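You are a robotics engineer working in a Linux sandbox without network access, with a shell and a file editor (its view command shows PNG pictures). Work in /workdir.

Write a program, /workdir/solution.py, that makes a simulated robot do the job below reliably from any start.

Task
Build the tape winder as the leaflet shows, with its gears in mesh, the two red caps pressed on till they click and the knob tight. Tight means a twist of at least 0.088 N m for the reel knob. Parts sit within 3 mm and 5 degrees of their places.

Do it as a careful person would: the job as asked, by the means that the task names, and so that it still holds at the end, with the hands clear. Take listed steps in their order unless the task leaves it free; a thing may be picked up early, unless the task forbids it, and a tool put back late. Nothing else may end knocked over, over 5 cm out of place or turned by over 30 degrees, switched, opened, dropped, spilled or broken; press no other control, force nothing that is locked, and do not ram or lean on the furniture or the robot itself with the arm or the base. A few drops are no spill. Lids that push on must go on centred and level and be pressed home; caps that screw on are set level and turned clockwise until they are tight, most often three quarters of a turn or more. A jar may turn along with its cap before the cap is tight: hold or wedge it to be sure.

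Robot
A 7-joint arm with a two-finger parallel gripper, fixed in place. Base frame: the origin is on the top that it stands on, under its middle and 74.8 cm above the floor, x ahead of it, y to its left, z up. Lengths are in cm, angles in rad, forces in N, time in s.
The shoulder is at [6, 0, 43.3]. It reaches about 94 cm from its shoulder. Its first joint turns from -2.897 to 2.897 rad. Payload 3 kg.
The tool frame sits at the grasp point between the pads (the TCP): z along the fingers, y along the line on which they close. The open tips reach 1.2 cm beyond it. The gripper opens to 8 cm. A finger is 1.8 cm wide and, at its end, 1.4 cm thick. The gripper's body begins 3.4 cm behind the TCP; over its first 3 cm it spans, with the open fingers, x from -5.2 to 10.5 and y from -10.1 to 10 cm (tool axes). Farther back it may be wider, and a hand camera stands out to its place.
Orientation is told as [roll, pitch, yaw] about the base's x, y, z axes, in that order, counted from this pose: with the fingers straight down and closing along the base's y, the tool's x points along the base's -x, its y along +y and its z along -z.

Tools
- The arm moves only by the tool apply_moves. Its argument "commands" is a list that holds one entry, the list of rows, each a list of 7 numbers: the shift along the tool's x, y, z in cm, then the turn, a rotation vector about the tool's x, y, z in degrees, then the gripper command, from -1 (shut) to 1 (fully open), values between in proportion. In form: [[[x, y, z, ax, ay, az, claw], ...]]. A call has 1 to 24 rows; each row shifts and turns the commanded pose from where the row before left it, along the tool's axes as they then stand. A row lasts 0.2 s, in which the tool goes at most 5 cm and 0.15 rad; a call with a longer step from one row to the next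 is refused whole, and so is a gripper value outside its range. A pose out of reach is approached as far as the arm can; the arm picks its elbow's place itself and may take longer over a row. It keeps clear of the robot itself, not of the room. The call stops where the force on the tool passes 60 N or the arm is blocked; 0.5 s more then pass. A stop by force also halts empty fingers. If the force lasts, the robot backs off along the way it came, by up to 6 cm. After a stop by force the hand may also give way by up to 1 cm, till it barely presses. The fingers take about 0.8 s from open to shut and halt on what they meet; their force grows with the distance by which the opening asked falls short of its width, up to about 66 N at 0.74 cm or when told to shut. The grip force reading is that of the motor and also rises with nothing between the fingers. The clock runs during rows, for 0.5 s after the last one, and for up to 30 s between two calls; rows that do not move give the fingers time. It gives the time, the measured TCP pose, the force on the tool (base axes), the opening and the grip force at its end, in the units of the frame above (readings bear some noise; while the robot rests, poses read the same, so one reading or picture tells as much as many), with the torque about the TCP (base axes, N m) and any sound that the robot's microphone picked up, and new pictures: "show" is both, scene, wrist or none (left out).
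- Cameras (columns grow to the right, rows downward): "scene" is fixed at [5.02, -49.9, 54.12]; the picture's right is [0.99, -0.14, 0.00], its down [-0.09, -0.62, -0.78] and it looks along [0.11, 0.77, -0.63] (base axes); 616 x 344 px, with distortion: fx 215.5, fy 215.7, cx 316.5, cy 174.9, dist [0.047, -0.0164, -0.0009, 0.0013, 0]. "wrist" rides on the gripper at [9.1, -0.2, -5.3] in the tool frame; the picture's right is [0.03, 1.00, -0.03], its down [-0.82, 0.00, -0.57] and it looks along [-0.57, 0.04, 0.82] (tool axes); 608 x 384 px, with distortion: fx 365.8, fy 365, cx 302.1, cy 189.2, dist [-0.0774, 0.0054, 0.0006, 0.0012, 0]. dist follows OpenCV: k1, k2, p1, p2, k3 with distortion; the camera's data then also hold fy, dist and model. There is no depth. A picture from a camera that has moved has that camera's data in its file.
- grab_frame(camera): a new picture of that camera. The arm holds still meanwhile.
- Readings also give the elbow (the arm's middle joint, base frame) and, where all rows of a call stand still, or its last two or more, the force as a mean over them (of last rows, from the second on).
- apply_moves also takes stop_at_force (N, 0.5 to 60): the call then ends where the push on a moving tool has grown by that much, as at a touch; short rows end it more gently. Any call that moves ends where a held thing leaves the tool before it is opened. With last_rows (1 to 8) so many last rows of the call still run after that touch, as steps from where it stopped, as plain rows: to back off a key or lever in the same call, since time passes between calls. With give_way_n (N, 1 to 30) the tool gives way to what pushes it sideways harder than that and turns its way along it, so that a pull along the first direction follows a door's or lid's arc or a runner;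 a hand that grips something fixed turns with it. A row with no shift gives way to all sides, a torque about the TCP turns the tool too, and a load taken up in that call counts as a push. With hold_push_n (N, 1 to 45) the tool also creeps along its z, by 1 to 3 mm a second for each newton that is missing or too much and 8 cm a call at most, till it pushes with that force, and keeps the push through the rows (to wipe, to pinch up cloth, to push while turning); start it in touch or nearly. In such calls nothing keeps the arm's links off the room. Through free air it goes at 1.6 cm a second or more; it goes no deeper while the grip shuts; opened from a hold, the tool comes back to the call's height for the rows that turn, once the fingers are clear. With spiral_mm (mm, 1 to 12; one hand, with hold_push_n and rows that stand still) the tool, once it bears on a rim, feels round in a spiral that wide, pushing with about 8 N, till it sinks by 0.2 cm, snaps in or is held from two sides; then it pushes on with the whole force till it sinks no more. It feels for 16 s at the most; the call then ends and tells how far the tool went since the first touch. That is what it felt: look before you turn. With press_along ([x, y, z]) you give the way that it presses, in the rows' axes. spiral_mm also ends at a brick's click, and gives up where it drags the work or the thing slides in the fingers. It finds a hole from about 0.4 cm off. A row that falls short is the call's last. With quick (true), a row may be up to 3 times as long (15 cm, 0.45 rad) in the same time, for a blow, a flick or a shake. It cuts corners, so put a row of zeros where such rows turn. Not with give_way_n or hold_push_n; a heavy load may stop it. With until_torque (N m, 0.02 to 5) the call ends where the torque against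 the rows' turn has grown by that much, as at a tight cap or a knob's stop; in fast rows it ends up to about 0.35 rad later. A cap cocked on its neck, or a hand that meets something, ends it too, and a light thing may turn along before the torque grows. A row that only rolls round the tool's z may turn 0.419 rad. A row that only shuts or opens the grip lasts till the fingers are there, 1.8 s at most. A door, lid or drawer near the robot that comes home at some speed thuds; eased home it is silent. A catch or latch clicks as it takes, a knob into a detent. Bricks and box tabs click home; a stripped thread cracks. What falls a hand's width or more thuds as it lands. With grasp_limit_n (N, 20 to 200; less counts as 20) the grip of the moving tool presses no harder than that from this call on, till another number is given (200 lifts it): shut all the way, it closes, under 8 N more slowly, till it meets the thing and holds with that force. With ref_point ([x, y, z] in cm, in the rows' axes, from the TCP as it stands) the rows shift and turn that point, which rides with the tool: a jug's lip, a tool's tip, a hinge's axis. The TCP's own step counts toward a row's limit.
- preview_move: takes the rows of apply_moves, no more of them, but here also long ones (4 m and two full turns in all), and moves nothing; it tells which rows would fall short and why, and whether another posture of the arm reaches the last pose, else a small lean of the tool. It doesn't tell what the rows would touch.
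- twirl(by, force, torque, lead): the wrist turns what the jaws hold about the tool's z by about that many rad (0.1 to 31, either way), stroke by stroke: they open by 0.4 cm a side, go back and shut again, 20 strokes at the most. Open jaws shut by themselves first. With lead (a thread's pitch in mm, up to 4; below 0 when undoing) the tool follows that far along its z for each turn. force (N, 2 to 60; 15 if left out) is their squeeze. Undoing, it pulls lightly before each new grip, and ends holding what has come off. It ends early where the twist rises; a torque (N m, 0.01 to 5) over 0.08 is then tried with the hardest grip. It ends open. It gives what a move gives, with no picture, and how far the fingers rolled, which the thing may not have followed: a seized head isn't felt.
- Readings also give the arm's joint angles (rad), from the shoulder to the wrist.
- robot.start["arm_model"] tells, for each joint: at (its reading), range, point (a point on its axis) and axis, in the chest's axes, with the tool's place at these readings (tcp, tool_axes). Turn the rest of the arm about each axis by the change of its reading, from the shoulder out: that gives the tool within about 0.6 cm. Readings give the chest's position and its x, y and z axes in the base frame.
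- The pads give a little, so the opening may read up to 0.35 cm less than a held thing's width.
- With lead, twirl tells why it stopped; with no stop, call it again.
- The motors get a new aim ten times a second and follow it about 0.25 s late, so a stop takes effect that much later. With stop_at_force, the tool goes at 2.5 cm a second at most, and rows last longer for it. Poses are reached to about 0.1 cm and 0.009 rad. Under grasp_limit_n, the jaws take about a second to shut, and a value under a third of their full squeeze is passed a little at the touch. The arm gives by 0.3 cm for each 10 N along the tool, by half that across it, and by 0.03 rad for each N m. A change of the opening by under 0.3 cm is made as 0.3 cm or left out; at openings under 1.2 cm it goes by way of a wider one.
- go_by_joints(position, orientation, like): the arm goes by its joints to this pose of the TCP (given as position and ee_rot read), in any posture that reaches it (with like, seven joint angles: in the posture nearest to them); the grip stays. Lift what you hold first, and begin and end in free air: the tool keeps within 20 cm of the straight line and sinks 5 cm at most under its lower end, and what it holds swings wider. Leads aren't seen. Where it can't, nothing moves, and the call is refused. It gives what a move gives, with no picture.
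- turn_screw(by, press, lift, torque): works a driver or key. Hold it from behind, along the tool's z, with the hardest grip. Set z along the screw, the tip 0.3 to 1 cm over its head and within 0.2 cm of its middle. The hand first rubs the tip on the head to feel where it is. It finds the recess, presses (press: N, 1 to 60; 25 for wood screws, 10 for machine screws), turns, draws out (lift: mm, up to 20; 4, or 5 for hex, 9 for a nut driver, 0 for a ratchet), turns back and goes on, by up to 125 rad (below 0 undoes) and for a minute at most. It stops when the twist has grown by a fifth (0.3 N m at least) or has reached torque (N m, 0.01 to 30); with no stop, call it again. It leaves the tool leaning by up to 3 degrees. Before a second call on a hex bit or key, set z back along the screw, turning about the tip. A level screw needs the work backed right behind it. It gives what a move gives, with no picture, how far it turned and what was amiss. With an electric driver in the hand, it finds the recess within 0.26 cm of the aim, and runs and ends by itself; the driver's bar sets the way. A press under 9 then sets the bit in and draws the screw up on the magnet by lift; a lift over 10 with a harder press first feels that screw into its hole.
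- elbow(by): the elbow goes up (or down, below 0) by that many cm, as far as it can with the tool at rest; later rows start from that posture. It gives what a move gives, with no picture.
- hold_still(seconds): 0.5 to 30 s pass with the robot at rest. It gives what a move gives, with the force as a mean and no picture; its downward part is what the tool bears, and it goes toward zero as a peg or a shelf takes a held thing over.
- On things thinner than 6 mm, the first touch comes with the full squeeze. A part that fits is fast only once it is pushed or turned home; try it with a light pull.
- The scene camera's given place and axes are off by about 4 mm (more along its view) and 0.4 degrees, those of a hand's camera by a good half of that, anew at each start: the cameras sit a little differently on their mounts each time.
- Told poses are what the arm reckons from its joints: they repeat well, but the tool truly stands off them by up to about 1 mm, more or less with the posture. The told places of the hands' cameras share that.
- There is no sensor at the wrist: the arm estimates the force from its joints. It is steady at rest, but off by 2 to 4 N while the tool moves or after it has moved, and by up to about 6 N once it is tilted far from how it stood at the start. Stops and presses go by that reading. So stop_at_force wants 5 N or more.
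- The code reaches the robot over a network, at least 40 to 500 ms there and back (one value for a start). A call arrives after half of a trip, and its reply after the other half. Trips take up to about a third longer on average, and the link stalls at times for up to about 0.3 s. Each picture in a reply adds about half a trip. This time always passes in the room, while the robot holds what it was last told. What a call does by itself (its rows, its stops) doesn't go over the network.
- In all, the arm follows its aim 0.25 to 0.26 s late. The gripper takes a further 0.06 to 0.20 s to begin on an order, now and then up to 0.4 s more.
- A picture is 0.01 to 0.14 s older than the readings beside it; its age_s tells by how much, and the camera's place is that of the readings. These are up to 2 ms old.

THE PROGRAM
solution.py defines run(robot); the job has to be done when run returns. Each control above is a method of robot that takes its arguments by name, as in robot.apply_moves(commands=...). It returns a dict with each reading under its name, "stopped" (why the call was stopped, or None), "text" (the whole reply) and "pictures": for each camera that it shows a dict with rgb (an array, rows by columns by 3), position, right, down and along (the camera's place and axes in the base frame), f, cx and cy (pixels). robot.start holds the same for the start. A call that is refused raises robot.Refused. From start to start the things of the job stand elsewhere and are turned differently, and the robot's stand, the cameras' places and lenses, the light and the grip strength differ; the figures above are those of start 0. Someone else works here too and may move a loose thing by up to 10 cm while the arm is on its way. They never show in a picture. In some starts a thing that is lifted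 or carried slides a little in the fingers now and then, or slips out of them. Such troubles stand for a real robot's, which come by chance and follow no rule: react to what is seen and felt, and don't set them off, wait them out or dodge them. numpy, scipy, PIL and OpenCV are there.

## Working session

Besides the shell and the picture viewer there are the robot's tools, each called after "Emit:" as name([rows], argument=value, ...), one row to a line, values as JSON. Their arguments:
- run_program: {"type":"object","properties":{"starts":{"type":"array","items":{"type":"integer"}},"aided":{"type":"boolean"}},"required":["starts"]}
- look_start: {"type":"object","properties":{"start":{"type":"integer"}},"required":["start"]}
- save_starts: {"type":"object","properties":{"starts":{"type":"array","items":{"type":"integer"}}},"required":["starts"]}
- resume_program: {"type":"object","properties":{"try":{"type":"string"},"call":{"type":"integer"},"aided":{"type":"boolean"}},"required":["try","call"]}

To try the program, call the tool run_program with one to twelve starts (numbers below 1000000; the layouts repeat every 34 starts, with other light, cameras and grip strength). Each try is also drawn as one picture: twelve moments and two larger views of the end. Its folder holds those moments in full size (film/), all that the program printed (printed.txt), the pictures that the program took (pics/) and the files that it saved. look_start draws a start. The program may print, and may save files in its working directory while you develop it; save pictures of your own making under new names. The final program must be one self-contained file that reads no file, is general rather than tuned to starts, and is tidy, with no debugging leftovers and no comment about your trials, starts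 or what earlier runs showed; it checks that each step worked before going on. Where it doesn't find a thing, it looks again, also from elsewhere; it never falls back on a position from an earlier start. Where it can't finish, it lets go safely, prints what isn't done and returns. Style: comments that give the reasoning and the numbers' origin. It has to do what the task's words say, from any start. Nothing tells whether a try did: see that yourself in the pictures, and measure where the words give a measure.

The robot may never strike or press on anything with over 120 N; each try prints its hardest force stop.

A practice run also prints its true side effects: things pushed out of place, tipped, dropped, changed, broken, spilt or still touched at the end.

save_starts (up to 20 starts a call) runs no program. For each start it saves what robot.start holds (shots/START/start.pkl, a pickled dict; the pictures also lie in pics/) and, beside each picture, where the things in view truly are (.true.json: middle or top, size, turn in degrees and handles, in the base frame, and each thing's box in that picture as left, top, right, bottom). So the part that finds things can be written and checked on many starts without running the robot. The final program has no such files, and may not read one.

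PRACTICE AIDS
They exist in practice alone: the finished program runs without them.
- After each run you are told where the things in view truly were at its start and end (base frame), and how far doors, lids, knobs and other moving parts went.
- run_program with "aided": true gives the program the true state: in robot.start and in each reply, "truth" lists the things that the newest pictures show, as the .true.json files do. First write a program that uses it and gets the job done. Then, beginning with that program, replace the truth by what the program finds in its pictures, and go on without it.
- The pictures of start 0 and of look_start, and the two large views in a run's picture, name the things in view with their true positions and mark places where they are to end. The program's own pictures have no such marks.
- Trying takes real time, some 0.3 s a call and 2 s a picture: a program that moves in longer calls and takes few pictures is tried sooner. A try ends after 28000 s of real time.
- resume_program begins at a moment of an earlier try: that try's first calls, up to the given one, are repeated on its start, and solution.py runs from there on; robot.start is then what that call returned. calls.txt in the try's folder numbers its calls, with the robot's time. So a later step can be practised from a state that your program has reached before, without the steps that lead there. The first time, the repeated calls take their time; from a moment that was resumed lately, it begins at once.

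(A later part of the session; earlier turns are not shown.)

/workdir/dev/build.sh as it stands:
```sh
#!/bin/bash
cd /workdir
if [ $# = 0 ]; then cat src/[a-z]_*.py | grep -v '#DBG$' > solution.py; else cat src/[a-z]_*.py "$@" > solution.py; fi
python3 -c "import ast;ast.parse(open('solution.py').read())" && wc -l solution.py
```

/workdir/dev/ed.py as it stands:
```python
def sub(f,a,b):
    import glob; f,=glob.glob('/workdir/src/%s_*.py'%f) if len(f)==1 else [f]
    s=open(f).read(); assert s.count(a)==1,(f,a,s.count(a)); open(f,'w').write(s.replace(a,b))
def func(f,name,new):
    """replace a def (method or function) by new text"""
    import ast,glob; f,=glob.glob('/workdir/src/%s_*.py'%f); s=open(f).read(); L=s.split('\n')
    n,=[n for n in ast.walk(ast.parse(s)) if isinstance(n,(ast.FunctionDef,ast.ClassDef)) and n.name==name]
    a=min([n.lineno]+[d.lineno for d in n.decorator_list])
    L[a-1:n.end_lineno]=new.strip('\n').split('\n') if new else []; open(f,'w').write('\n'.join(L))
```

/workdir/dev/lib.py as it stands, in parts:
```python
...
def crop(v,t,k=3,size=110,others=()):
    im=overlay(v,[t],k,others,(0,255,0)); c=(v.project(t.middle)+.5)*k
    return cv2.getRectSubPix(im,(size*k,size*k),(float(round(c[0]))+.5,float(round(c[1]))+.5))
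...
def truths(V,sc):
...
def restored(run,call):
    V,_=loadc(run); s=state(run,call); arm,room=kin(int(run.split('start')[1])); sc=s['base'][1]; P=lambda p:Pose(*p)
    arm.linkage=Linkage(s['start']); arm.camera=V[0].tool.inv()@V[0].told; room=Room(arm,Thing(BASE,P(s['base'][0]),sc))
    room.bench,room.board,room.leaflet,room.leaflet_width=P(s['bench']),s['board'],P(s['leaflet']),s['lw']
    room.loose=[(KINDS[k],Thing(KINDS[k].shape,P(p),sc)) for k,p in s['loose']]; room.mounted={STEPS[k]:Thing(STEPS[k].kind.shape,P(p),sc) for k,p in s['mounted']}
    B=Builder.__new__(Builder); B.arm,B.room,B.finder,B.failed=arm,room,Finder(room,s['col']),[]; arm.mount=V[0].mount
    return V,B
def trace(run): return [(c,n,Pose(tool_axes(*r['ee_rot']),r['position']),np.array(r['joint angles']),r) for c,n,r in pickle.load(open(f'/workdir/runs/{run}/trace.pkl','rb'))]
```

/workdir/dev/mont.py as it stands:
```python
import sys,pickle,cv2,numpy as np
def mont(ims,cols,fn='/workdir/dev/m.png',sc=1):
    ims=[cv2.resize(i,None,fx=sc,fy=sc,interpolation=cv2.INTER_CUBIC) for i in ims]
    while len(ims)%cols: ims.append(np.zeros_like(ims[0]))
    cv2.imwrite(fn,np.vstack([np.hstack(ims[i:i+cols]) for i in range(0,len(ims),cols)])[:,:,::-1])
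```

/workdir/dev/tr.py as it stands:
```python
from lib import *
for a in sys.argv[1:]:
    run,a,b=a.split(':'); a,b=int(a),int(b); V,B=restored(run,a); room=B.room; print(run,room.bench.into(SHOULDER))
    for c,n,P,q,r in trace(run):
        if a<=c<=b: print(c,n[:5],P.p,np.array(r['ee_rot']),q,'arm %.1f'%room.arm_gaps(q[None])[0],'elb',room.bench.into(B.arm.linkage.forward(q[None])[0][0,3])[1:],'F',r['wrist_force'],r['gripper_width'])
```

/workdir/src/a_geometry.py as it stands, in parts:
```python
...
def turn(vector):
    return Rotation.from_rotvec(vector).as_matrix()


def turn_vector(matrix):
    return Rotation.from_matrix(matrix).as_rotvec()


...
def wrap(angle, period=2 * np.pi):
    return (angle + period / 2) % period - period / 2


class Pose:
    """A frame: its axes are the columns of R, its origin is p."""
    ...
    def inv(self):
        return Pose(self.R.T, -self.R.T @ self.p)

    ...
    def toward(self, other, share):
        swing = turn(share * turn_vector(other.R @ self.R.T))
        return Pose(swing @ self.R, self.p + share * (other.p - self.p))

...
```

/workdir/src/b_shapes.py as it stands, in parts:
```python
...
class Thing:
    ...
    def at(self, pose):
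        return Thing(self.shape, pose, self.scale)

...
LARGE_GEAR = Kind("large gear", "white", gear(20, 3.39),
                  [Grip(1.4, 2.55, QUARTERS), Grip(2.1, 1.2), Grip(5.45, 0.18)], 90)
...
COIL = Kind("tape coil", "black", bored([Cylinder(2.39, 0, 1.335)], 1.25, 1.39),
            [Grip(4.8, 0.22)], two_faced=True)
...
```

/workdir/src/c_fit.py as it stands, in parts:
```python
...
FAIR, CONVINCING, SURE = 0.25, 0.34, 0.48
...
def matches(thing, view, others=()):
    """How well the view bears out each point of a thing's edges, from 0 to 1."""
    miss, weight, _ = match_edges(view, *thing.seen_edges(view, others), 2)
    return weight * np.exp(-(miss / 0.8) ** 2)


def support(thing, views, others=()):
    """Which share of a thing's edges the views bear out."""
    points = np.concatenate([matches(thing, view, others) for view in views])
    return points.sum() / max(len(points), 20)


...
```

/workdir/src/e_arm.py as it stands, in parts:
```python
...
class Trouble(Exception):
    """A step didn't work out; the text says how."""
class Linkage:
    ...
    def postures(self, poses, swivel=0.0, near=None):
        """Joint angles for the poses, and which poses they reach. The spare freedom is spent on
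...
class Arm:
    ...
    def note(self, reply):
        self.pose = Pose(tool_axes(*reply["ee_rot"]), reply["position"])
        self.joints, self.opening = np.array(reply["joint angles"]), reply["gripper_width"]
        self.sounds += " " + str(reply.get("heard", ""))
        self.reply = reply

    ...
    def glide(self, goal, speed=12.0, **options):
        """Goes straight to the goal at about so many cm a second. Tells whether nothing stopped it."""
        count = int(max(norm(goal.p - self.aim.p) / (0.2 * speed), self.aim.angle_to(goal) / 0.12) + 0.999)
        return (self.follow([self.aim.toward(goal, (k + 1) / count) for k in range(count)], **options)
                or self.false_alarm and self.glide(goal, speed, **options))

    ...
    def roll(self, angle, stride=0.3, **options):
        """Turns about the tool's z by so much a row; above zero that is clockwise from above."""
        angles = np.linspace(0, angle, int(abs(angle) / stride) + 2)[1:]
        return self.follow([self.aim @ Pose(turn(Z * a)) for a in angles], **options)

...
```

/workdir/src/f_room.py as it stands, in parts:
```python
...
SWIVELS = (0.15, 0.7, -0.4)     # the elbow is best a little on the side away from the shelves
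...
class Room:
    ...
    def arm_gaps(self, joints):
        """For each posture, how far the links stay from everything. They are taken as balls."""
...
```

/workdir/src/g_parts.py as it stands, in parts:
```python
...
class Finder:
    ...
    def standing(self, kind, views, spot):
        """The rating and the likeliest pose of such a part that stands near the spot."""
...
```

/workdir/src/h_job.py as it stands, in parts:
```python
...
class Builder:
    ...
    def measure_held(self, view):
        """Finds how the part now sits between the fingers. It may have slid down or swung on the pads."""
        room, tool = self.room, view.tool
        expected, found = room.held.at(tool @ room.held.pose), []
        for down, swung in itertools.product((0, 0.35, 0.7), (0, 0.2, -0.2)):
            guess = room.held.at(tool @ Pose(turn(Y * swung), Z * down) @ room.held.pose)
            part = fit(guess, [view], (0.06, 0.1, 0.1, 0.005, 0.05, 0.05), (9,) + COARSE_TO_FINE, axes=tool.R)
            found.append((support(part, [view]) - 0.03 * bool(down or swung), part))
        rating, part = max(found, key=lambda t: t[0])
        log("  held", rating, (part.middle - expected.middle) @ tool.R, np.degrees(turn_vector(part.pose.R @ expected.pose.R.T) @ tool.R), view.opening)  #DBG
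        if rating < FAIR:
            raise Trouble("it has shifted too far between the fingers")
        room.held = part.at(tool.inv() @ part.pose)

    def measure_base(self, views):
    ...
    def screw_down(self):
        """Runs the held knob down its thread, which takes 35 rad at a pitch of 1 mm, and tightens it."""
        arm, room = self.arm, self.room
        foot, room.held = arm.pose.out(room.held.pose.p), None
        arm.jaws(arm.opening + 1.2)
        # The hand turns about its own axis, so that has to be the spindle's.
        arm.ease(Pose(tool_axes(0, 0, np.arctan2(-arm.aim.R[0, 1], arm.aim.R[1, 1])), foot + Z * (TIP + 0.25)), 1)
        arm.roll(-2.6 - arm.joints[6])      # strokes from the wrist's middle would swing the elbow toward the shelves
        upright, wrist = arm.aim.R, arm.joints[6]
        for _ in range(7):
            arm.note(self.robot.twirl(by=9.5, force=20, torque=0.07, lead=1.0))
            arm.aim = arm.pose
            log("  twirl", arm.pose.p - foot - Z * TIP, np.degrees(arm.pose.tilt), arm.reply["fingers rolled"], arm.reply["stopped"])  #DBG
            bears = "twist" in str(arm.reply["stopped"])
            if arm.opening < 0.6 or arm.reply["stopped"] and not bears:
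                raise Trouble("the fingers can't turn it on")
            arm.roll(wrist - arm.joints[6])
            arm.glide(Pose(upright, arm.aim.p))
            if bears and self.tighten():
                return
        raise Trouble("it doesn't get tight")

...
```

View /tmp/a.png

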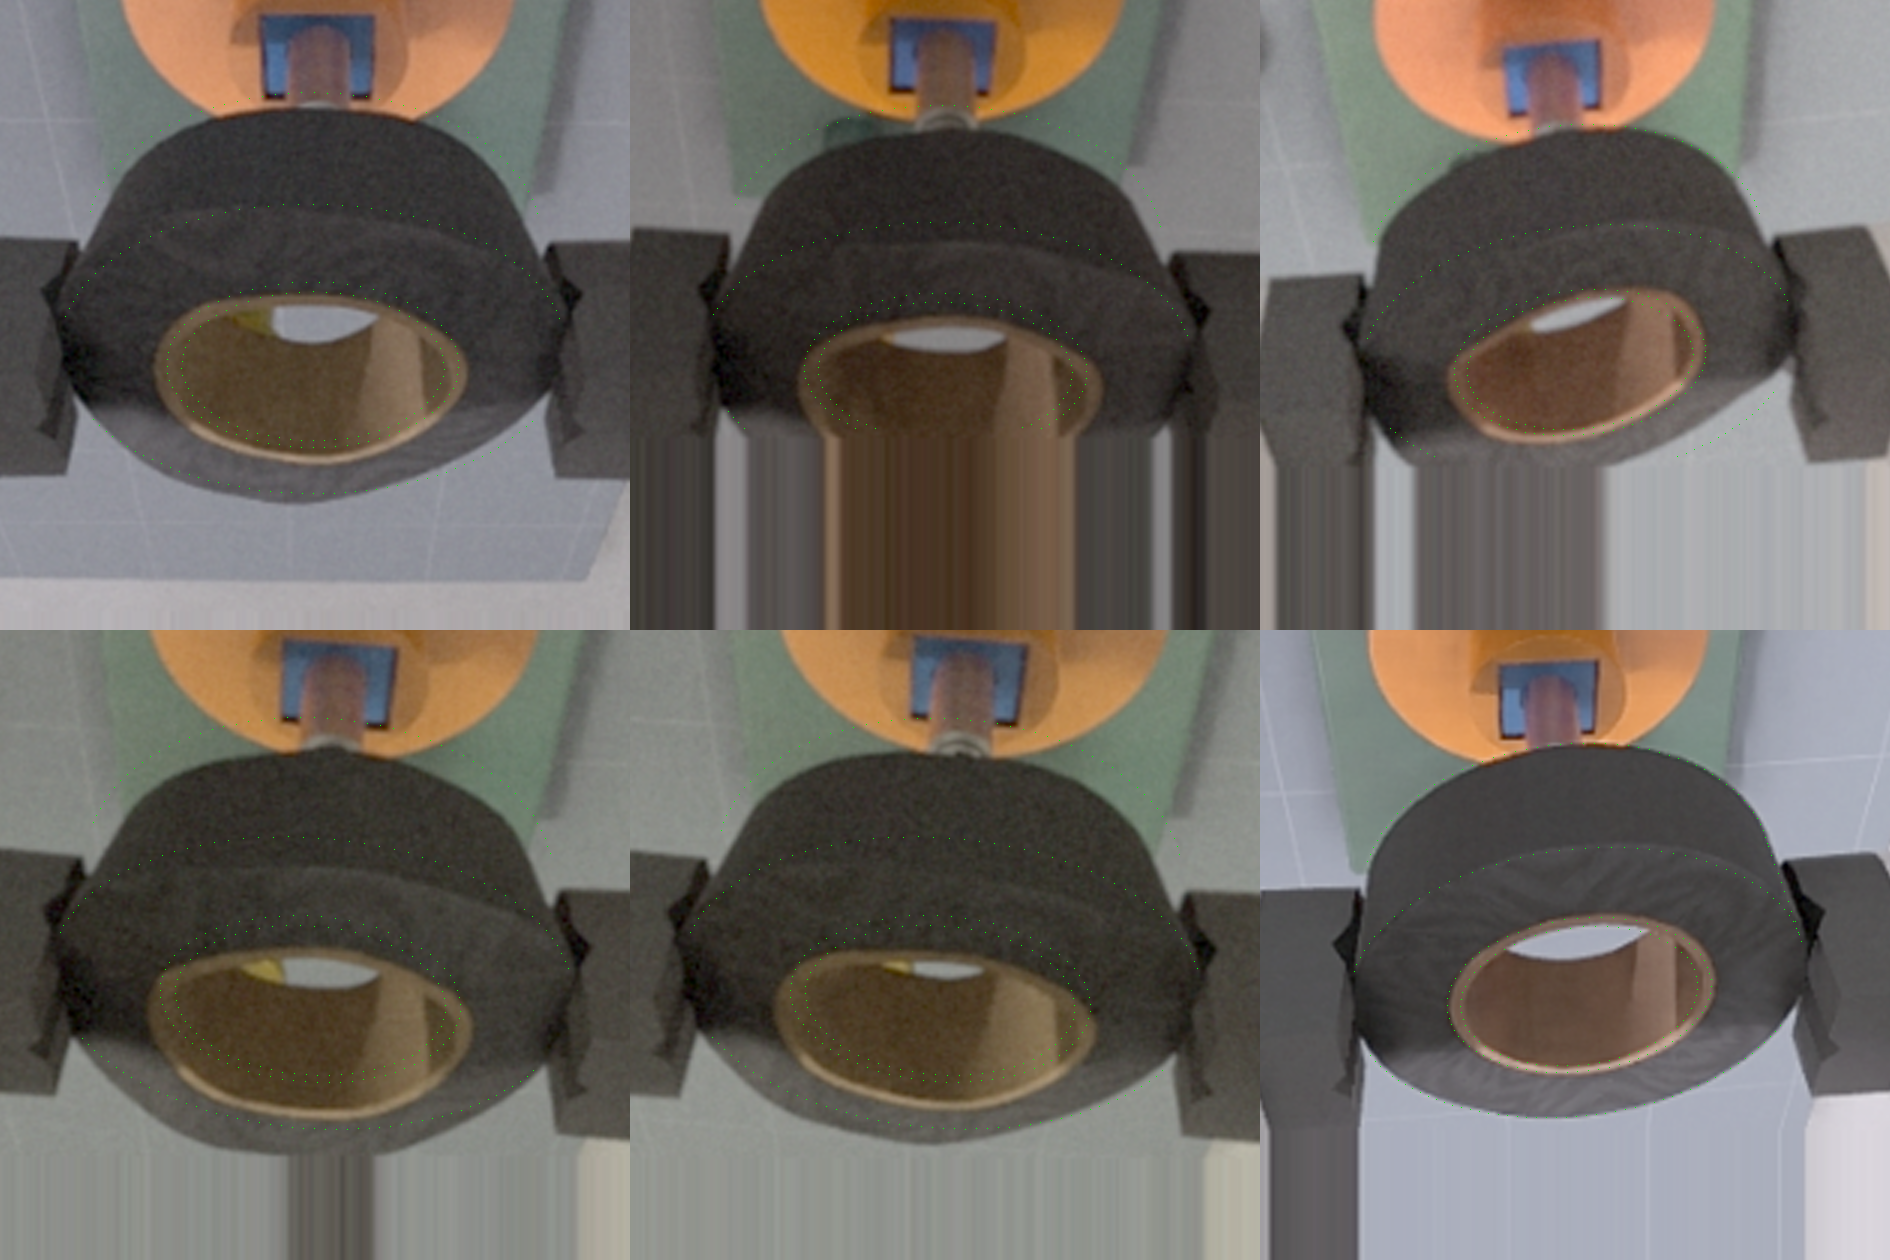

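```bash
cd /workdir/runs && for r in 025_start* 026_start*; do echo "== $r"; awk '/\] tape coil$/{f=1} /\] upper flange$/{f=0} f' $r/log.txt | grep -e held -e " down \[" -e check | grep -v "put down" | cut -c1-100; done 2>&1 | head -130
```

```text
== 025_start11
[414]   held 0.303 [-0.13  0.03 -0.13] [ 0.11  0.87 -0.18] 4.900
[419]   down [0.08 0.08 0.08] [-1.   2.3  1.6] 4.900 1.600
[424]   check 0.538 [-0.2  -0.02  0.08] 0.225
== 025_start14
[349]   held 0.340 [-0.08  0.12 -0.2 ] [-0.05 -0.48 -0.02] 4.700
[353]   down [-0.02  0.08  0.2 ] [ 0.2 -1.5 -0.1] 4.680 0.300
[358]   check 0.723 [-0.05 -0.03  0.06] 0.604
== 025_start15
[344]   held 0.510 [-0.05  0.05 -0.04] [-0.1  -0.7  -0.13] 4.980
[349]   down [ 0.05  0.07 -0.08] [ 0.  -1.4  2.9] 4.980 0.500
[354]   check 0.622 [-0.06 -0.01  0.08] 0.060
== 025_start17
[351]   held 0.602 [-0.06  0.03  0.03] [-0.05 -0.59 -0.04] 4.920
[356]   down [ 0.01 -0.02 -0.1 ] [0.  0.1 4.1] 4.920 1.000
[361]   check 0.747 [-0.07 -0.02  0.08] 0.078
== 025_start18
[433]   held 0.505 [-0.07 -0.01  0.27] [ 0.43 -0.87  0.95] 4.900
[438]   down [-0.06  0.09 -0.22] [ 0.6 -0.3  0.5] 4.900 0.300
[443]   check 0.763 [-0.09  0.03  0.1 ] 0.221
== 025_start20
[421]    ! apply_moves None stopped in row 3: the held thing left the tool; the commanded pose is no
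[455]   held 0.564 [-0.03 -0.    0.03] [ 0.23  3.02 -1.12] 5.040
[460]   down [-0.07  0.01 -0.08] [0.7 0.9 2.4] 5.040 0.700
[465]   check 0.776 [-0.11 -0.02  0.11] 0.098
== 025_start21
[348]    ! apply_moves None stopped in row 2: the held thing left the tool; the commanded pose is no
[404]   held 0.277 [-0.31 -0.02 -0.02] [-0.02 -1.26 -0.07] 4.720
[409]   down [-0.01 -0.03 -0.08] [-0.9 -1.3  2.8] 4.720 0.800
[414]   check 0.718 [-0.04 -0.03  0.09] 0.225
== 025_start24
[319]    ! apply_moves None stopped in row 1: the held thing left the tool; the commanded pose is no
[326]   held 0.250 [-0.07 -0.07 -0.11] [-0.01 -0.49 -0.02] 5.060
[331]   down [-0.01 -0.02  0.11] [0.  0.2 1.1] 5.060 1.200
[336]   check 0.725 [-0.15  0.03  0.15] 0.126
== 025_start25
[413]   held 0.334 [-0.02 -0.03  0.2 ] [-0.07  0.64  0.04] 4.420
[418]   down [ 0.04 -0.03 -0.15] [-0.6 -0.2  3.8] 4.420 1.900
[423]   check 0.618 [0.01 0.02 0.09] 0.043
== 025_start28
[437]   held 0.428 [-0.12 -0.02 -0.01] [-0.26 -1.73 -0.9 ] 4.490
[442]   down [-0.07 -0.05 -0.01] [ 0.8  0.2 -0.6] 4.490 0.600
[447]   check 0.627 [-0.06 -0.03  0.07] 0.512
== 025_start8
[360]   held 0.390 [-0.11  0.02 -0.21] [ 0.04 -0.3   0.04] 4.880
[365]   down [0.01 0.01 0.21] [-0.9 -0.1  2.1] 4.880 0.400
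[370]   check 0.562 [0.05 0.09 0.08] 0.277
== 025_start9
[602]   held 0.595 [0.03 0.02 0.01] [ 0.29 -0.43  0.17] 4.620
[607]   down [ 0.02 -0.03 -0.02] [-0.4  0.3  0.4] 4.590 0.400
[612]   check 0.804 [-0.04 -0.04  0.1 ] 0.128
== 026_start21
[456]   held 0.248 [-0.24  0.02 -0.05] [-0.21 -1.14 -0.38] 4.720
[504]   held 0.274 [-0.07 -0.09 -0.11] [ 0.21 -0.1   0.04] 4.720
[509]   down [ 0.07 -0.02  0.07] [0.5 0.2 0.7] 4.720 1.000
[514]   check 0.736 [-0.01 -0.03  0.06] 0.146
== 026_start26
[353]    ! apply_moves None stopped in row 2: the held thing left the tool; the commanded pose is no
[360]   held 0.234 [-0.12  0.03 -0.25] [ 0.06 -2.83  0.28] 4.640
[411]   held 0.254 [-0.09 -0.02 -0.2 ] [-0.    0.94  0.  ] 4.600
[415]   down [0.05 0.03 0.17] [-1.2  0.2  0.1] 4.600 0.100
[420]   check 0.605 [0.01 0.05 0.04] 0.499
== 026_start27
[340]   held 0.190 [-0.04 -0.03 -0.04] [ 0.12  2.4  -0.45] 4.430
[380]    ! apply_moves None stopped in row 2: the held thing left the tool; the commanded pose is no
[387]   held 0.320 [-0.13  0.05 -0.13] [ 0.08  0.38 -0.04] 4.400
[392]   down [0.03 0.   0.02] [-1.4 -0.3  6. ] 4.430 0.900
[397]   check 0.677 [-0.07 -0.08  0.07] 0.129
== 026_start30
[456]   held 0.071 [ 0.11 -0.19  0.36] [-0.13 11.43  0.84] 4.460
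[501]   held 0.643 [-0.07  0.04  0.04] [ 0.09 -0.23  0.08] 4.470
[506]   down [-0.05 -0.03 -0.07] [-0.1  0.4  5.3] 4.470 0.900
[511]   check 0.660 [-0.08 -0.07  0.08] 0.089
== 026_start31
[399]   held 0.542 [ 0.06  0.02 -0.02] [-0.46 -0.12 -0.31] 4.430
[404]   down [ 0.03 -0.02 -0.07] [0.2 1.8 4.2] 4.430 1.000
[409]   check 0.685 [-0.    0.02  0.06] 0.569
== 026_start32
[429]   held 0.535 [ 0.01  0.   -0.08] [-0.02 -0.6  -0.03] 5.120
[434]   down [-0.   -0.02  0.07] [-0.3 -0.4 -1.8] 5.100 0.200
[439]   check 0.682 [-0.1   0.02  0.1 ] 0.120
== 026_start33
[337]   held 0.247 [-0.34  0.03 -0.12] [-0.3  -3.35 -1.04] 4.760
[384]   held 0.247 [-0.33 -0.06 -0.06] [-0.08 -2.3  -0.15] 4.790
[431]   held 0.354 [-0.12 -0.08 -0.12] [-0.26  2.81  1.34] 4.790
[436]   down [0.02 0.01 0.04] [1.  1.  0.5] 4.790 0.500
[441]   check 0.693 [-0.09  0.13  0.08] 0.155
== 026_start43
[393]   held 0.395 [-0.09  0.06 -0.18] [ 0.12  2.34 -0.48] 4.540
[398]   down [-0.05  0.09  0.06] [-2.3 -1.2  9.5] 4.540 0.400
[403]   check 0.787 [-0.03 -0.05  0.08] 0.212
== 026_start45
[405]   held 0.211 [-0.1  -0.06 -0.12] [ 0.01  1.67 -0.02] 4.900
[466]   held 0.574 [-0.02 -0.02  0.05] [-0.07 -0.63 -0.1 ] 4.930
[471]   down [-0.   -0.04 -0.15] [0.1 2.1 1.9] 4.930 0.600
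[476]   check 0.702 [-0.04 -0.01  0.08] 0.333
== 026_start52
[461]   held 0.566 [-0.05  0.    0.04] [ 0.18 -0.35  0.13] 4.890
[466]   down [ 0.02 -0.05 -0.1 ] [1.1 0.5 1. ] 4.890 0.500
[471]   check 0.704 [-0.   -0.04  0.12] 0.079
== 026_start54
[381]    ! apply_moves None stopped in row 2: the held thing left the tool; the commanded pose is no
[388]   held 0.291 [-0.08  0.05 -0.29] [-0.1  -1.21 -0.18] 4.980
[393]   down [0.06 0.01 0.29] [-0.4  1.2  0.6] 4.970 0.200
[398]   check 0.771 [-0.11 -0.07  0.12] 0.054
== 026_start59
[360]   held 0.642 [-0.02 -0.01  0.02] [-0.04 -1.09 -0.05] 4.430
[365]   down [ 0.01  0.01 -0.02] [-0.2  0.   1.4] 4.390 0.300
[370]   check 0.762 [-0.01 -0.03  0.1 ] 0.114
```

```bash
cd /workdir/dev && cat > e3.py <<'E'
from ed import *
sub('h','''        if rating < FAIR:
            raise Trouble("it has shifted too far between the fingers")
        room.held = part.at(tool.inv() @ part.pose)
''','''        if rating > FAIR:
            room.held = part.at(tool.inv() @ part.pose)
        elif part.shape is not COIL.shape or rating < FAIR / 2:     # the coil may just be warped by the grip
            raise Trouble("it has slipped between the fingers")
''')
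sub('h','''        arm.roll(-2.6 - arm.joints[6])      # strokes from the wrist's middle would swing the elbow toward the shelves
        upright, wrist = arm.aim.R, arm.joints[6]
        for _ in range(7):
            arm.note(self.robot.twirl(by=9.5, force=20, torque=0.07, lead=1.0))
''','''        # In the far half of the wrist's range a stroke swings the elbow toward the shelves. So each
        # call is a single stroke through the near half.
        arm.roll(-2.6 - arm.joints[6])
        upright, wrist = arm.aim.R, arm.joints[6]
        for _ in range(20):
            arm.note(self.robot.twirl(by=2.9, force=20, torque=0.07, lead=1.0))
''')
sub('h','''            arm.roll(wrist - arm.joints[6])
            arm.glide(Pose(upright, arm.aim.p))
''','''            arm.roll(turn_vector(arm.aim.R.T @ upright)[2])
            arm.glide(Pose(upright, arm.aim.p))
''')
sub('h','upright, wrist = arm.aim.R, arm.joints[6]','upright = arm.aim.R')
sub('h','arm.reply["fingers rolled"], arm.reply["stopped"])','arm.reply["fingers rolled"], arm.joints, room.arm_gaps(arm.joints[None]), arm.reply["stopped"])')
E
python3 e3.py && cat resume.py && cd .. && python3 dev/resume.py 026_start32 492; W=200 dev/lg 026_start32 255 300;  W=200 dev/lg 026_start31 26 120; W=200 dev/lg 026_start54 180 215
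```

```text
import sys,pickle,base64,subprocess
# resume.py RUN CALL [extra.py]: builds a solution.py that goes on from the last checkpoint at or before CALL
S=pickle.load(open(f'/workdir/runs/{sys.argv[1]}/states.pkl','rb')); k=max(c for c in S if c<=int(sys.argv[2])); print(list(S),k)
open('/workdir/dev/_res.py','w').write(f"""
import base64
STATE=pickle.loads(base64.b64decode({base64.b64encode(pickle.dumps(S[k]))!r}))
def resumed(b): print([s.kind.name for s in itertools.dropwhile(b.do,[s for s in STEPS if s not in b.room.mounted])])
def _run(robot):
    robot.start['pictures']=robot.grab_frame(camera='wrist')['pictures']
    b=Builder(robot); restore(b,STATE); resumed(b)
""")
subprocess.run(['/workdir/dev/build.sh','dev/debug.py','dev/_res.py']+sys.argv[3:])
1825 solution.py
[25, 74, 124, 157, 195, 226, 263, 331, 365, 403, 439, 492, 527, 542, 576] 492
[261]   base 0.489 1 [ 0.03 -0.06 -0.12] [-0.08 -0.   -0.1 ]
[261]   gear -0.532 0.563
[261]   gear 0.426 0.496
[261]   check 0.150 [-0.09  0.08  0.52] 0.801
[261] TROUBLE it doesn't sit on its seat 3.700
[263] crank
[276]   base 0.440 1 [-0.06  0.12  0.02] [-0.04 -0.    0.07]
[276]   gear -0.733 0.355
[276]   gear 0.188 0.396
[281]   close 0.381 [ 25.08 -35.9    6.72] [-0.01  0.01  0.05] 27.887 detour 0.288
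[286]   grip [ 0.02 -0.01  0.  ] -0.096 33.900
[294]   put down [ 16.62 -30.17   2.58] 0.033
[31]   close 0.636 [ 38.32 -14.38   1.48] [ 0.04  0.02 -0.02] 0.135 detour 0.000
[37]   grip [ 0.06 -0.    0.04] 0.515 37.500
[37] TROUBLE the fingers didn't close on it 1.810
[39] large gear
[53]   base 0.608 1 [ 0.01 -0.02 -0.01] [-0.04  0.02 -0.  ]
[58]   close 0.355 [ 36.54 -12.86   1.54] [-1.84  1.58  0.06] 0.246 detour 0.000
[63]   close 0.601 [ 36.53 -12.87   1.48] [-0.   -0.01 -0.06] 0.246 detour 0.000
[68]   close 0.678 [ 36.52 -12.9    1.49] [-0.02 -0.02  0.01] 0.148 detour 0.000
[74]   grip [ 0.07 -0.03  0.11] 0.515 38.300
[74] TROUBLE the fingers didn't close on it 1.810
[76] large gear
[90]   base 0.586 1 [-0.01  0.03 -0.02] [0.05 0.13 0.01]
[95]   close 0.659 [ 36.5  -13.07   1.5 ] [ 0.03 -0.01  0.01] 0.083 detour 0.000
[101]   grip [ 0.02 -0.03 -0.03] -0.025 34.700
[102]   mount gaps 0.721 2.110 0.050
[109]   held 0.618 [ 0.09 -0.01  0.47] [-0.07  0.07  0.  ] 1.220
[109]   base 0.621 1 [ 0.05 -0.03 -0.04] [-0.12 -0.05 -0.04]
[112]   over [ 0.02 -0.02  0.28]
[113]   down [-0.01  0.    3.11] [-1.3  0.6  1. ] 1.220 33.300
[114]   down [0.02 0.01 0.04] [-3.8  1.7  8.3] 1.220 33.100
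[119]   base 0.499 1 [-0.02  0.05  0.03] [ 0.08 -0.06 -0.08]
[119]   gear -0.009 0.522
[119]   check 0.524 [ 0.05 -0.03 -0.02] 0.372
[119] reel gear
[182]   over [0.04 0.01 0.21]
[183]   down [ 0.03 -0.02  2.84] [-1.1  0.8  0.4] 2.180 37.100
[184]   down [0.03 0.   0.09] [-2.7  2.2  5.8] 2.180 36.600
[189]   base 0.529 1 [-0.02  0.03 -0.02] [ 0.12 -0.05 -0.01]
[189]   gear 0.079 0.000
[189]   gear 0.056 0.580
[189]   check 0.583 [ 0.01 -0.01  0.05] 0.514
[189] crank
[197]    ! apply_moves None stopped in row 4: the arm was blocked (upper arm on something outside); the commanded pose is now the measured one False [28.61 -7.95  7.71]
[198] TROUBLE the hand met something on its way down 4.290
[200] crank
[213]   base 0.533 1 [-0.01 -0.05 -0.07] [-0.14 -0.02  0.13]
[213]   gear -0.083 0.582
[213]   gear 0.055 0.525
```

Emit:
resume_program(try="026_start32", call=492, aided=true)

```text
start 32: the program ran to its end; ended at 1312 s after 86 calls; force stops 0; side effects: none; picture: runs/027_start32/film.png
truly, at the start (base frame, cm): large gear middle [23.7, -28.3, 2.5], turned 122.0 degrees; idler gear middle [12.0, -50.9, 1.2], turned -127.0 degrees; reel gear middle [38.7, -72.9, 2.8], turned 93.0 degrees; crank middle [14.5, -25.1, 2.6], turned -28.0 degrees; lower flange middle [33.4, -58.5, 1.6], turned 115.0 degrees; label tape coil middle [26.3, -68.4, 1.4], turned 148.0 degrees; upper flange middle [49.0, -66.8, 1.4], turned -123.0 degrees; guide roller middle [21.9, -61.9, 1.9], turned 44.0 degrees; spindle cap middle [11.7, -38.1, 1.3], turned -118.0 degrees; spindle cap middle [18.1, -52.7, 1.3], turned -77.0 degrees; reel knob middle [19.8, -44.6, 1.4], turned -90.0 degrees; work board middle [25.6, -45.7, 0.3], turned -58.0 degrees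; winder base middle [29.7, -43.2, 4.9], turned -58.0 degrees
truly, at the end (base frame, cm): large gear middle [26.1, -37.7, 4.2], turned 122.0 degrees; crank middle [25.4, -36.6, 6.9], turned -57.0 degrees; lower flange middle [30.2, -44.1, 5.9], turned 122.0 degrees; upper flange middle [30.2, -44.1, 7.5], turned -136.0 degrees; guide roller middle [32.6, -51.0, 5.9], turned 43.0 degrees; spindle cap middle [26.1, -37.6, 6.8], turned -103.0 degrees; reel knob middle [30.2, -44.1, 9.1], turned -34.0 degrees; winder base middle [29.7, -43.3, 4.9], turned -58.0 degrees; work board middle [25.7, -45.8, 0.3], turned -58.0 degrees; leaflet middle [52.8, -37.6, 12.8], turned -58.0 degrees
[]
```

```bash
cd /workdir && W=200 dev/lg 027_start32; cd dev; python3 tr.py 026_start54:186:203 026_start54:213:232 026_start31:26:38 026_start31:66:75 | cut -c1-200
```

```text
[1] reel knob
[8]   close 0.412 [ 19.74 -44.72   1.39] [ 0.03 -0.04 -0.03] 0.564 detour 0.000
[14]   grip [-0.03 -0.02  0.01] -0.089 33.900
[15]   mount gaps 0.867 4.138 0.165
[22]   held 0.559 [-0.04 -0.01 -0.02] [-0.01  0.04  0.27] 2.860
[22]   base 0.533 1 [-0.02  0.   -0.12] [-0.05 -0.15 -0.07]
[22]   gear 0.231 0.738
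[22]   gear 0.486 0.000
[25]   over [0.   0.08 0.22]
[27]   down [0.   0.05 0.84] [-3.1  2.2  8.6] 2.860 33.900
[31]   twirl [-0.    0.01 -0.08] 179.771 2.897 [-1.19  0.56  0.09  2.33 -0.19  0.26 -0.12] [3.5] None
[34]   twirl [ 0.02 -0.   -0.12] 179.771 2.897 [-1.04  0.56 -0.02  2.32  0.05  0.27 -0.3 ] [0.77] None
[37]   twirl [-0.    0.02 -0.13] 179.793 2.897 [-0.95  0.56 -0.09  2.32  0.17  0.27 -0.38] [-0.72] None
[40]   twirl [ 0.04 -0.04 -0.17] 180.000 2.897 [-0.95  0.56 -0.09  2.32  0.18  0.27 -0.4 ] [-0.72] None
[43]   twirl [-0.02  0.04 -0.22] 179.838 2.897 [-0.95  0.56 -0.09  2.33  0.19  0.26 -0.4 ] [-0.82] None
[46]   twirl [ 0.08 -0.05 -0.28] 179.819 2.897 [-0.94  0.56 -0.1   2.32  0.19  0.27 -0.4 ] [-1.] None
[49]   twirl [ 0.02  0.03 -0.33] 179.714 2.897 [-0.93  0.56 -0.1   2.32  0.2   0.27 -0.4 ] [-1.06] None
[52]   twirl [ 0.06 -0.01 -0.33] 180.000 2.897 [-0.94  0.57 -0.1   2.32  0.21  0.26 -0.41] [-0.95] None
[55]   twirl [-0.03  0.06 -0.35] 179.872 2.897 [-0.93  0.56 -0.1   2.32  0.21  0.26 -0.41] [-1.08] None
[58]   twirl [ 0.08 -0.05 -0.43] 179.885 2.897 [-0.93  0.57 -0.1   2.32  0.21  0.26 -0.41] [-1.09] None
[61]   twirl [-0.    0.03 -0.47] 179.828 2.897 [-0.93  0.57 -0.1   2.32  0.21  0.26 -0.41] [-1.09] None
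[64]   twirl [ 0.03 -0.02 -0.56] 179.771 2.897 [-0.93  0.57 -0.1   2.32  0.21  0.26 -0.41] [-1.06] None
[67]   twirl [-0.05  0.07 -0.56] 179.691 2.897 [-0.93  0.57 -0.1   2.32  0.21  0.27 -0.41] [-1.05] None
[70]   twirl [ 0.06 -0.06 -0.64] 179.714 2.897 [-0.93  0.58 -0.1   2.32  0.21  0.25 -0.42] [-1.07] None
[73]    ! twirl None the twist at the wrist rose to the torque asked for False [ 30.15 -44.16   9.61]
[73]   twirl [ 0.01 -0.01 -0.62] 179.638 0.733 [-1.49  0.62  0.33  2.28 -0.63  0.33 -2.44] [9.15] the twist at the wrist rose to the torque asked for
[77]   tighten 0.049 [-2.6  3.4 12.1] 2.870 34.200
[78]   tighten 0.240 [-2.   0.1 11.1] 2.880 34.400
[79]   tighten 0.380 [-2.7  0.  12.7] 2.900 33.900
[86]   base 0.435 1 [-0.02  0.05 -0.05] [0.04 0.13 0.  ]
[86]   gear -0.003 0.587
[86]   gear 0.486 0.000
[86]   check 0.435 [-0.02  0.01  0.11] 0.452
[86] real 761.422 cpu 18.058
026_start54 [-42.09  -9.07  42.79]
186 apply [ 50.33 -24.67   8.16] [ 0.   -0.01 -0.66] [-0.61  0.62  0.07  2.29 -0.17  0.23  0.28] arm 10.4 elb [-7.42 63.72] F [-1.2, 0.6, 0.3] 3.09
188 apply [ 53.92 -27.44   8.15] [ 0.   -0.   -0.66] [-0.63  0.69  0.09  2.13 -0.16  0.33  0.25] arm 10.7 elb [-7.68 62.02] F [0.0, 0.5, 0.2] 3.09
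190 apply [ 53.9  -27.45   8.17] [ 0.   -0.01 -0.66] [-0.62  0.68  0.09  2.14 -0.16  0.32  0.26] arm 10.7 elb [-7.63 62.08] F [0.2, 0.5, 0.1] 4.29
191 apply [ 53.99 -27.37  14.53] [ 0.   -0.01 -0.66] [-0.65  0.52  0.11  2.19 -0.13  0.43  0.23] arm 11.0 elb [-7.98 66.08] F [-1.2, 1.0, 0.1] 4.29
192 go_by [30.4  -4.36 14.92] [ 0.    0.2  -1.33] [ 0.87  0.08 -0.88  3.    1.11  0.29  0.22] arm 5.5 elb [-1.48 73.83] F [0.0, 1.3, 0.6] 4.29
193 apply [27.52 -3.87  7.34] [ 0.01  0.2  -1.34] [ 0.77  0.56 -0.62  2.85  1.88  0.53 -0.36] arm -7.4 elb [12.33 66.09] F [-0.1, 0.8, 0.2] 4.29
195 apply [30.45 -4.39 14.9 ] [ 0.01  0.2  -1.34] [ 0.86  0.08 -0.87  3.    1.11  0.29  0.23] arm 5.5 elb [-1.5  73.82] F [-0.7, 1.5, -0.1] 4.29
196 go_by [28.56 -8.26 14.88] [-0.    0.2  -1.34] [ 1.12  0.18 -1.26  3.    1.16  0.39  0.05] arm 3.2 elb [ 0.49 73.41] F [-0.4, 0.5, -0.4] 4.29
197 apply [28.61 -7.95  7.71] [ 0.01  0.2  -1.33] [ 0.7   0.59 -0.72  2.81  1.75  0.58 -0.38] arm -7.4 elb [11.9  65.66] F [-0.7, 1.1, -0.1] 4.29
198 apply [28.66 -7.94  9.7 ] [ 0.01  0.2  -1.34] [ 0.73  0.48 -0.77  2.86  1.64  0.53 -0.31] arm -5.1 elb [ 9.45 68.02] F [-1.1, 0.5, 0.2] 4.29
199 apply [28.66 -7.94  9.7 ] [ 0.01  0.2  -1.34] [ 0.73  0.48 -0.77  2.86  1.64  0.53 -0.31] arm -5.1 elb [ 9.45 68.02] F [-1.0, 0.4, 0.1] 5.19
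200 apply [28.68 -8.43 12.12] [ 0.01  0.2  -1.33] [ 0.78  0.35 -0.87  2.92  1.46  0.46 -0.2 ] arm -1.6 elb [ 5.63 70.71] F [0.2, 0.0, -0.7] 5.19
201 apply [28.68 -8.43 12.11] [ 0.01  0.2  -1.33] [ 0.78  0.35 -0.87  2.92  1.46  0.46 -0.2 ] arm -1.6 elb [ 5.63 70.71] F [0.2, -0.1, -0.6] 8.0
202 go_by [ 42.49 -15.94  25.02] [0.   0.17 0.22] [-0.36 -0.04 -0.03  2.63 -0.15  0.69 -0.48] arm 9.3 elb [-7.26 74.68] F [-1.9, 1.5, -0.3] 8.0
026_start54 [-42.09  -9.07  42.79]
214 apply [ 59.14 -28.69  24.96] [0.   0.17 0.22] [-0.62  0.47  0.17  1.89 -0.23  0.93 -0.54] arm 9.3 elb [-7.06 67.31] F [-0.3, 0.5, -0.2] 4.22
215 go_by [27.5  -3.86  7.38] [ 0.01 -0.2   1.81] [-0.94  0.61  0.7   2.98  0.78 -0.3  -2.86] arm 6.5 elb [-10.42  65.14] F [-0.1, 1.3, -0.7] 4.22
217 apply [30.08  0.43  7.38] [ 0.01 -0.2   1.81] [-0.78  0.63  0.74  2.93  0.84 -0.3  -2.75] arm 8.1 elb [-6.46 64.73] F [-1.2, 0.7, -0.4] 4.22
219 apply [30.12  0.45  7.37] [ 0.01 -0.2   1.81] [-0.78  0.63  0.74  2.93  0.84 -0.3  -2.75] arm 8.1 elb [-6.45 64.73] F [-0.9, 0.8, 0.2] 4.22
220 apply [27.5  -3.75  7.37] [ 0.  -0.2  1.8] [-0.95  0.62  0.72  2.98  0.8  -0.31 -2.88] arm 6.5 elb [-10.82  64.82] F [0.4, 1.7, 1.3] 4.22
221 apply [27.5  -3.72  5.62] [ 0.  -0.2  1.8] [-0.94  0.72  0.67  2.95  0.76 -0.38 -2.88] arm 6.0 elb [-11.33  62.24] F [-0.4, 0.9, -0.3] 4.22
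222 apply [27.4  -3.16  2.52] [ 0.01 -0.2   1.8 ] [-0.9   0.89  0.6   2.88  0.69 -0.49 -2.87] arm 5.3 elb [-11.63  57.52] F [-0.7, 0.2, 0.6] 4.22
223 apply [27.29 -2.97  2.04] [-0.   -0.2   1.81] [-0.91  0.92  0.59  2.88  0.66 -0.52 -2.88] arm 5.0 elb [-12.02  56.61] F [-0.1, 0.6, 0.3] 4.22
224 apply [27.29 -2.95  2.02] [-0.   -0.2   1.81] [-0.91  0.92  0.59  2.88  0.66 -0.52 -2.88] arm 5.0 elb [-12.02  56.58] F [-0.2, 0.4, 0.6] 2.77
225 apply [27.41 -3.73  5.6 ] [ 0.   -0.2   1.81] [-0.93  0.72  0.67  2.95  0.75 -0.38 -2.88] arm 5.9 elb [-11.28  62.18] F [-0.1, 1.9, -0.8] 2.77
226 apply [27.59 -3.73 12.11] [-0.  -0.2  1.8] [-0.94  0.29  0.87  3.03  1.13 -0.03 -3.01] arm 10.1 elb [-6.93 71.6 ] F [-0.3, 0.6, -1.8] 2.77
227 go_by [ 45.72 -35.15  12.11] [-0.   -0.2   1.74] [-0.95  0.58  0.19  2.14  0.02  0.59 -2.54] arm 17.7 elb [-14.61  64.65] F [0.6, 1.6, 0.4] 2.76
228 apply [ 45.85 -35.15   7.57] [-0.   -0.2   1.74] [-0.94  0.7   0.18  2.09 -0.    0.52 -2.53] arm 14.7 elb [-15.12  61.66] F [-0.8, 0.5, 0.7] 2.76
229 apply [ 45.79 -35.17   2.55] [-0.   -0.2   1.74] [-0.93  0.83  0.16  2.03 -0.02  0.45 -2.53] arm 9.7 elb [-15.6   58.01] F [0.0, 0.7, 0.3] 2.76
230 apply [ 45.79 -35.21   2.08] [ 0.   -0.2   1.74] [-0.93  0.85  0.16  2.02 -0.02  0.45 -2.53] arm 9.3 elb [-15.66  57.57] F [-0.8, 1.9, 4.0] 2.76
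231 apply [ 45.79 -35.21   2.07] [ 0.   -0.2   1.74] [-0.93  0.85  0.16  2.02 -0.02  0.45 -2.53] arm 9.3 elb [-15.7   57.58] F [0.5, 0.6, -0.3] 3.67
232 apply [ 45.81 -35.6    4.39] [ 0.   -0.2   1.74] [-0.93  0.79  0.17  2.04 -0.02  0.48 -2.53] arm 11.6 elb [-15.52  59.27] F [0.1, 1.6, -0.3] 3.67
026_start31 [-50.46  -4.81  43.36]
26 apply [ 48.07 -24.81  15.94] [-0.    0.09 -2.08] [-0.67  0.37  0.13  2.42  0.14  0.37  1.39] arm 7.5 elb [-4.47 69.82] F [-2.7, 1.2, 1.0] 2.75
27 go_by [ 38.25 -14.42   6.6 ] [-0.    0.   -0.32] [-0.41  0.54  0.12  2.7   0.6  -0.11 -0.59] arm 1.9 elb [ 1.36 66.27] F [-2.3, 0.0, -1.2] 2.75
29 apply [ 38.32 -14.39   8.63] [ 0.    0.   -0.32] [-0.35  0.46  0.07  2.73  0.61 -0.05 -0.58] arm 1.5 elb [ 1.79 68.1 ] F [-1.0, 0.3, -0.3] 2.75
30 go_by [ 42.53 -15.89   8.63] [ 0.    0.01 -0.32] [-1.12  0.59  0.48  2.52 -1.21  0.28  0.81] arm 15.5 elb [-12.39  65.63] F [-2.5, 0.4, -2.5] 2.75
32 apply [ 42.53 -15.87   8.63] [ 0.    0.01 -0.32] [-1.12  0.59  0.48  2.52 -1.21  0.28  0.81] arm 15.5 elb [-12.39  65.63] F [-2.5, 0.4, -2.5] 2.75
33 apply [ 38.33 -14.39   6.68] [ 0.    0.   -0.32] [-1.05  0.6   0.34  2.56 -1.5   0.19  1.06] arm 14.5 elb [-11.92  65.05] F [-0.7, -1.2, -1.1] 2.75
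34 apply [ 38.34 -14.4    5.21] [ 0.    0.   -0.32] [-1.02  0.65  0.32  2.52 -1.58  0.19  1.13] arm 13.1 elb [-12.03  63.69] F [-1.6, 1.5, -0.5] 2.75
35 apply [ 38.31 -14.37   4.  ] [-0.01 -0.   -0.32] [-1.01  0.69  0.3   2.48 -1.66  0.2   1.21] arm 12.0 elb [-12.07  62.58] F [-2.0, 0.4, -0.8] 2.75
36 apply [ 38.28 -14.36   3.48] [-0.01 -0.   -0.33] [-1.    0.71  0.3   2.47 -1.69  0.2   1.24] arm 11.5 elb [-12.14  62.07] F [-0.9, 0.6, -0.6] 2.75
37 apply [ 38.26 -14.36   3.43] [-0.01 -0.   -0.33] [-1.    0.72  0.3   2.47 -1.69  0.2   1.24] arm 11.5 elb [-12.15  62.02] F [-0.9, 0.6, -0.6] 1.81
38 apply [ 38.26 -14.36   3.43] [-0.01 -0.   -0.33] [-1.    0.72  0.3   2.47 -1.69  0.2   1.24] arm 11.4 elb [-12.15  62.02] F [-0.9, 0.6, -0.6] 2.7
026_start31 [-50.46  -4.81  43.36]
67 apply [33.49 -8.95  6.59] [-0.   -0.01  1.44] [-0.55  0.56  0.35  2.86  0.62 -0.31 -2.29] arm 3.4 elb [ 0.01 65.92] F [-1.2, -1.0, -0.6] 2.7
69 apply [33.51 -8.97  6.6 ] [-0.   -0.01  1.44] [-0.55  0.56  0.35  2.86  0.62 -0.31 -2.29] arm 3.4 elb [ 0.01 65.96] F [-1.2, -1.0, -0.5] 2.7
70 apply [ 36.47 -12.87   6.61] [ 0.   -0.01  1.44] [-0.49  0.54  0.21  2.76  0.61 -0.17 -2.35] arm 3.0 elb [ 0.34 66.35] F [-1.7, 1.3, -1.1] 2.7
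71 apply [ 36.52 -12.86   5.16] [-0.   -0.01  1.44] [-0.51  0.6   0.22  2.73  0.59 -0.21 -2.34] arm 3.2 elb [ 0.11 64.92] F [-1.3, 1.4, -0.1] 2.7
72 apply [ 36.52 -12.88   4.11] [0.   0.01 1.44] [-0.5   0.64  0.21  2.71  0.58 -0.24 -2.33] arm 2.8 elb [ 0.5  63.78] F [-1.3, -0.4, 1.6] 2.7
73 apply [ 36.51 -12.98   3.49] [-0.   -0.01  1.44] [-0.53  0.67  0.23  2.7   0.56 -0.26 -2.34] arm 3.5 elb [-0.2  63.13] F [-0.9, 0.1, 1.6] 2.7
74 apply [ 36.54 -12.97   3.37] [-0.   -0.01  1.45] [-0.53  0.67  0.23  2.7   0.56 -0.26 -2.34] arm 3.4 elb [-0.15 63.03] F [-0.5, 0.1, 0.4] 1.81
75 apply [ 36.54 -12.97   3.36] [-0.   -0.01  1.45] [-0.53  0.67  0.23  2.7   0.56 -0.26 -2.34] arm 3.4 elb [-0.15 63.03] F [-0.6, -0.1, 0.3] 2.7
```

```bash
cd /workdir/dev && cat > t26.py <<'E'
from lib import *
run='026_start31'
for tags in ((28,31),(65,68)):
    V,B=restored(run,tags[0]); views=[v for v in V if tags[0]<=v.tag<=tags[1]]; print([v.tag for v in views])
    sc=B.room.base.scale; tr=[t for k,t,_ in truths(views[:1],sc) if k is LARGE_GEAR][0]
    r,p=B.finder.standing(LARGE_GEAR,views,tr.middle); print(r,np.degrees(wrap(p.pose.yaw-tr.pose.yaw,np.pi/2)))
    for k in range(5):
        t=p.at(p.pose@Pose(turn(Z*k*np.pi/10))); print('%.0f'%np.degrees(wrap(t.pose.yaw-tr.pose.yaw,np.pi/2)),support(t,views),sum((matches(t,v)-CONVINCING).sum() for v in views))
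    cv2.imwrite('/tmp/a%d.png'%tags[0],np.hstack([crop(v,p,3,200) for v in views])[...,::-1])
run='026_start54'; V,B=restored(run,190); T={c:(P,q) for c,n,P,q,r in trace(run)}; room=B.room; L_=B.arm.linkage
for sw in SWIVELS:
    q,ok=L_.postures([T[193][0]],sw); print(sw,q,ok,room.arm_gaps(q))
for a,b in ((192,193),(193,195),(196,197)):
    way=[T[a][0].toward(T[b][0],s) for s in np.linspace(0,1,5)]
    q,ok=L_.postures(way,near=T[a][1]); print(a,b,ok,room.arm_gaps(q)); print(q[-1],T[b][1])
E
python3 t26.py
```

```text
[28, 31]
0.6359063571368513 -0.4957589185303396
-0 0.6359063571368513 374.02563542098
18 0.5655551588728256 287.8083827217256
36 0.5591470934600167 277.6593674138411
-36 0.558099968652467 277.6412600945905
-18 0.5624963613500584 285.46283161212506
[66, 68]
0.6793724679001084 -0.37451970514348476
-0 0.6793724679001084 411.9981760307316
18 0.6073959316492564 324.0838691588988
36 0.5944411699587815 308.6371391600019
-36 0.597995146179503 311.6581365848396
-18 0.6036043241440507 322.65169275231807
0.15 [[-0.94  0.62  0.68  3.    0.7  -0.32  0.34]] [ True] [5.84]
0.7 [[-0.43  0.53 -0.11  3.   -0.69 -0.32  1.46]] [ True] [1.8]
-0.4 [[-0.94  0.61  0.68  3.    0.69 -0.32  0.35]] [ True] [5.82]
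192 193 [ True  True  True  True  True] [ 5.53  0.94 -2.37 -5.02 -7.21]
[ 0.75  0.55 -0.61  2.85  1.88  0.53 -0.37] [ 0.77  0.56 -0.62  2.85  1.88  0.53 -0.36]
193 195 [ True  True  True  True  True] [-7.39 -5.14 -2.44  0.89  4.88]
[ 0.98  0.1  -0.98  3.    1.15  0.31  0.2 ] [ 0.86  0.08 -0.87  3.    1.11  0.29  0.23]
196 197 [ True  True  True  True  True] [ 3.17 -1.05 -3.92 -6.13 -7.91]
[ 0.73  0.6  -0.74  2.82  1.75  0.61 -0.38] [ 0.7   0.59 -0.72  2.81  1.75  0.58 -0.38]
```

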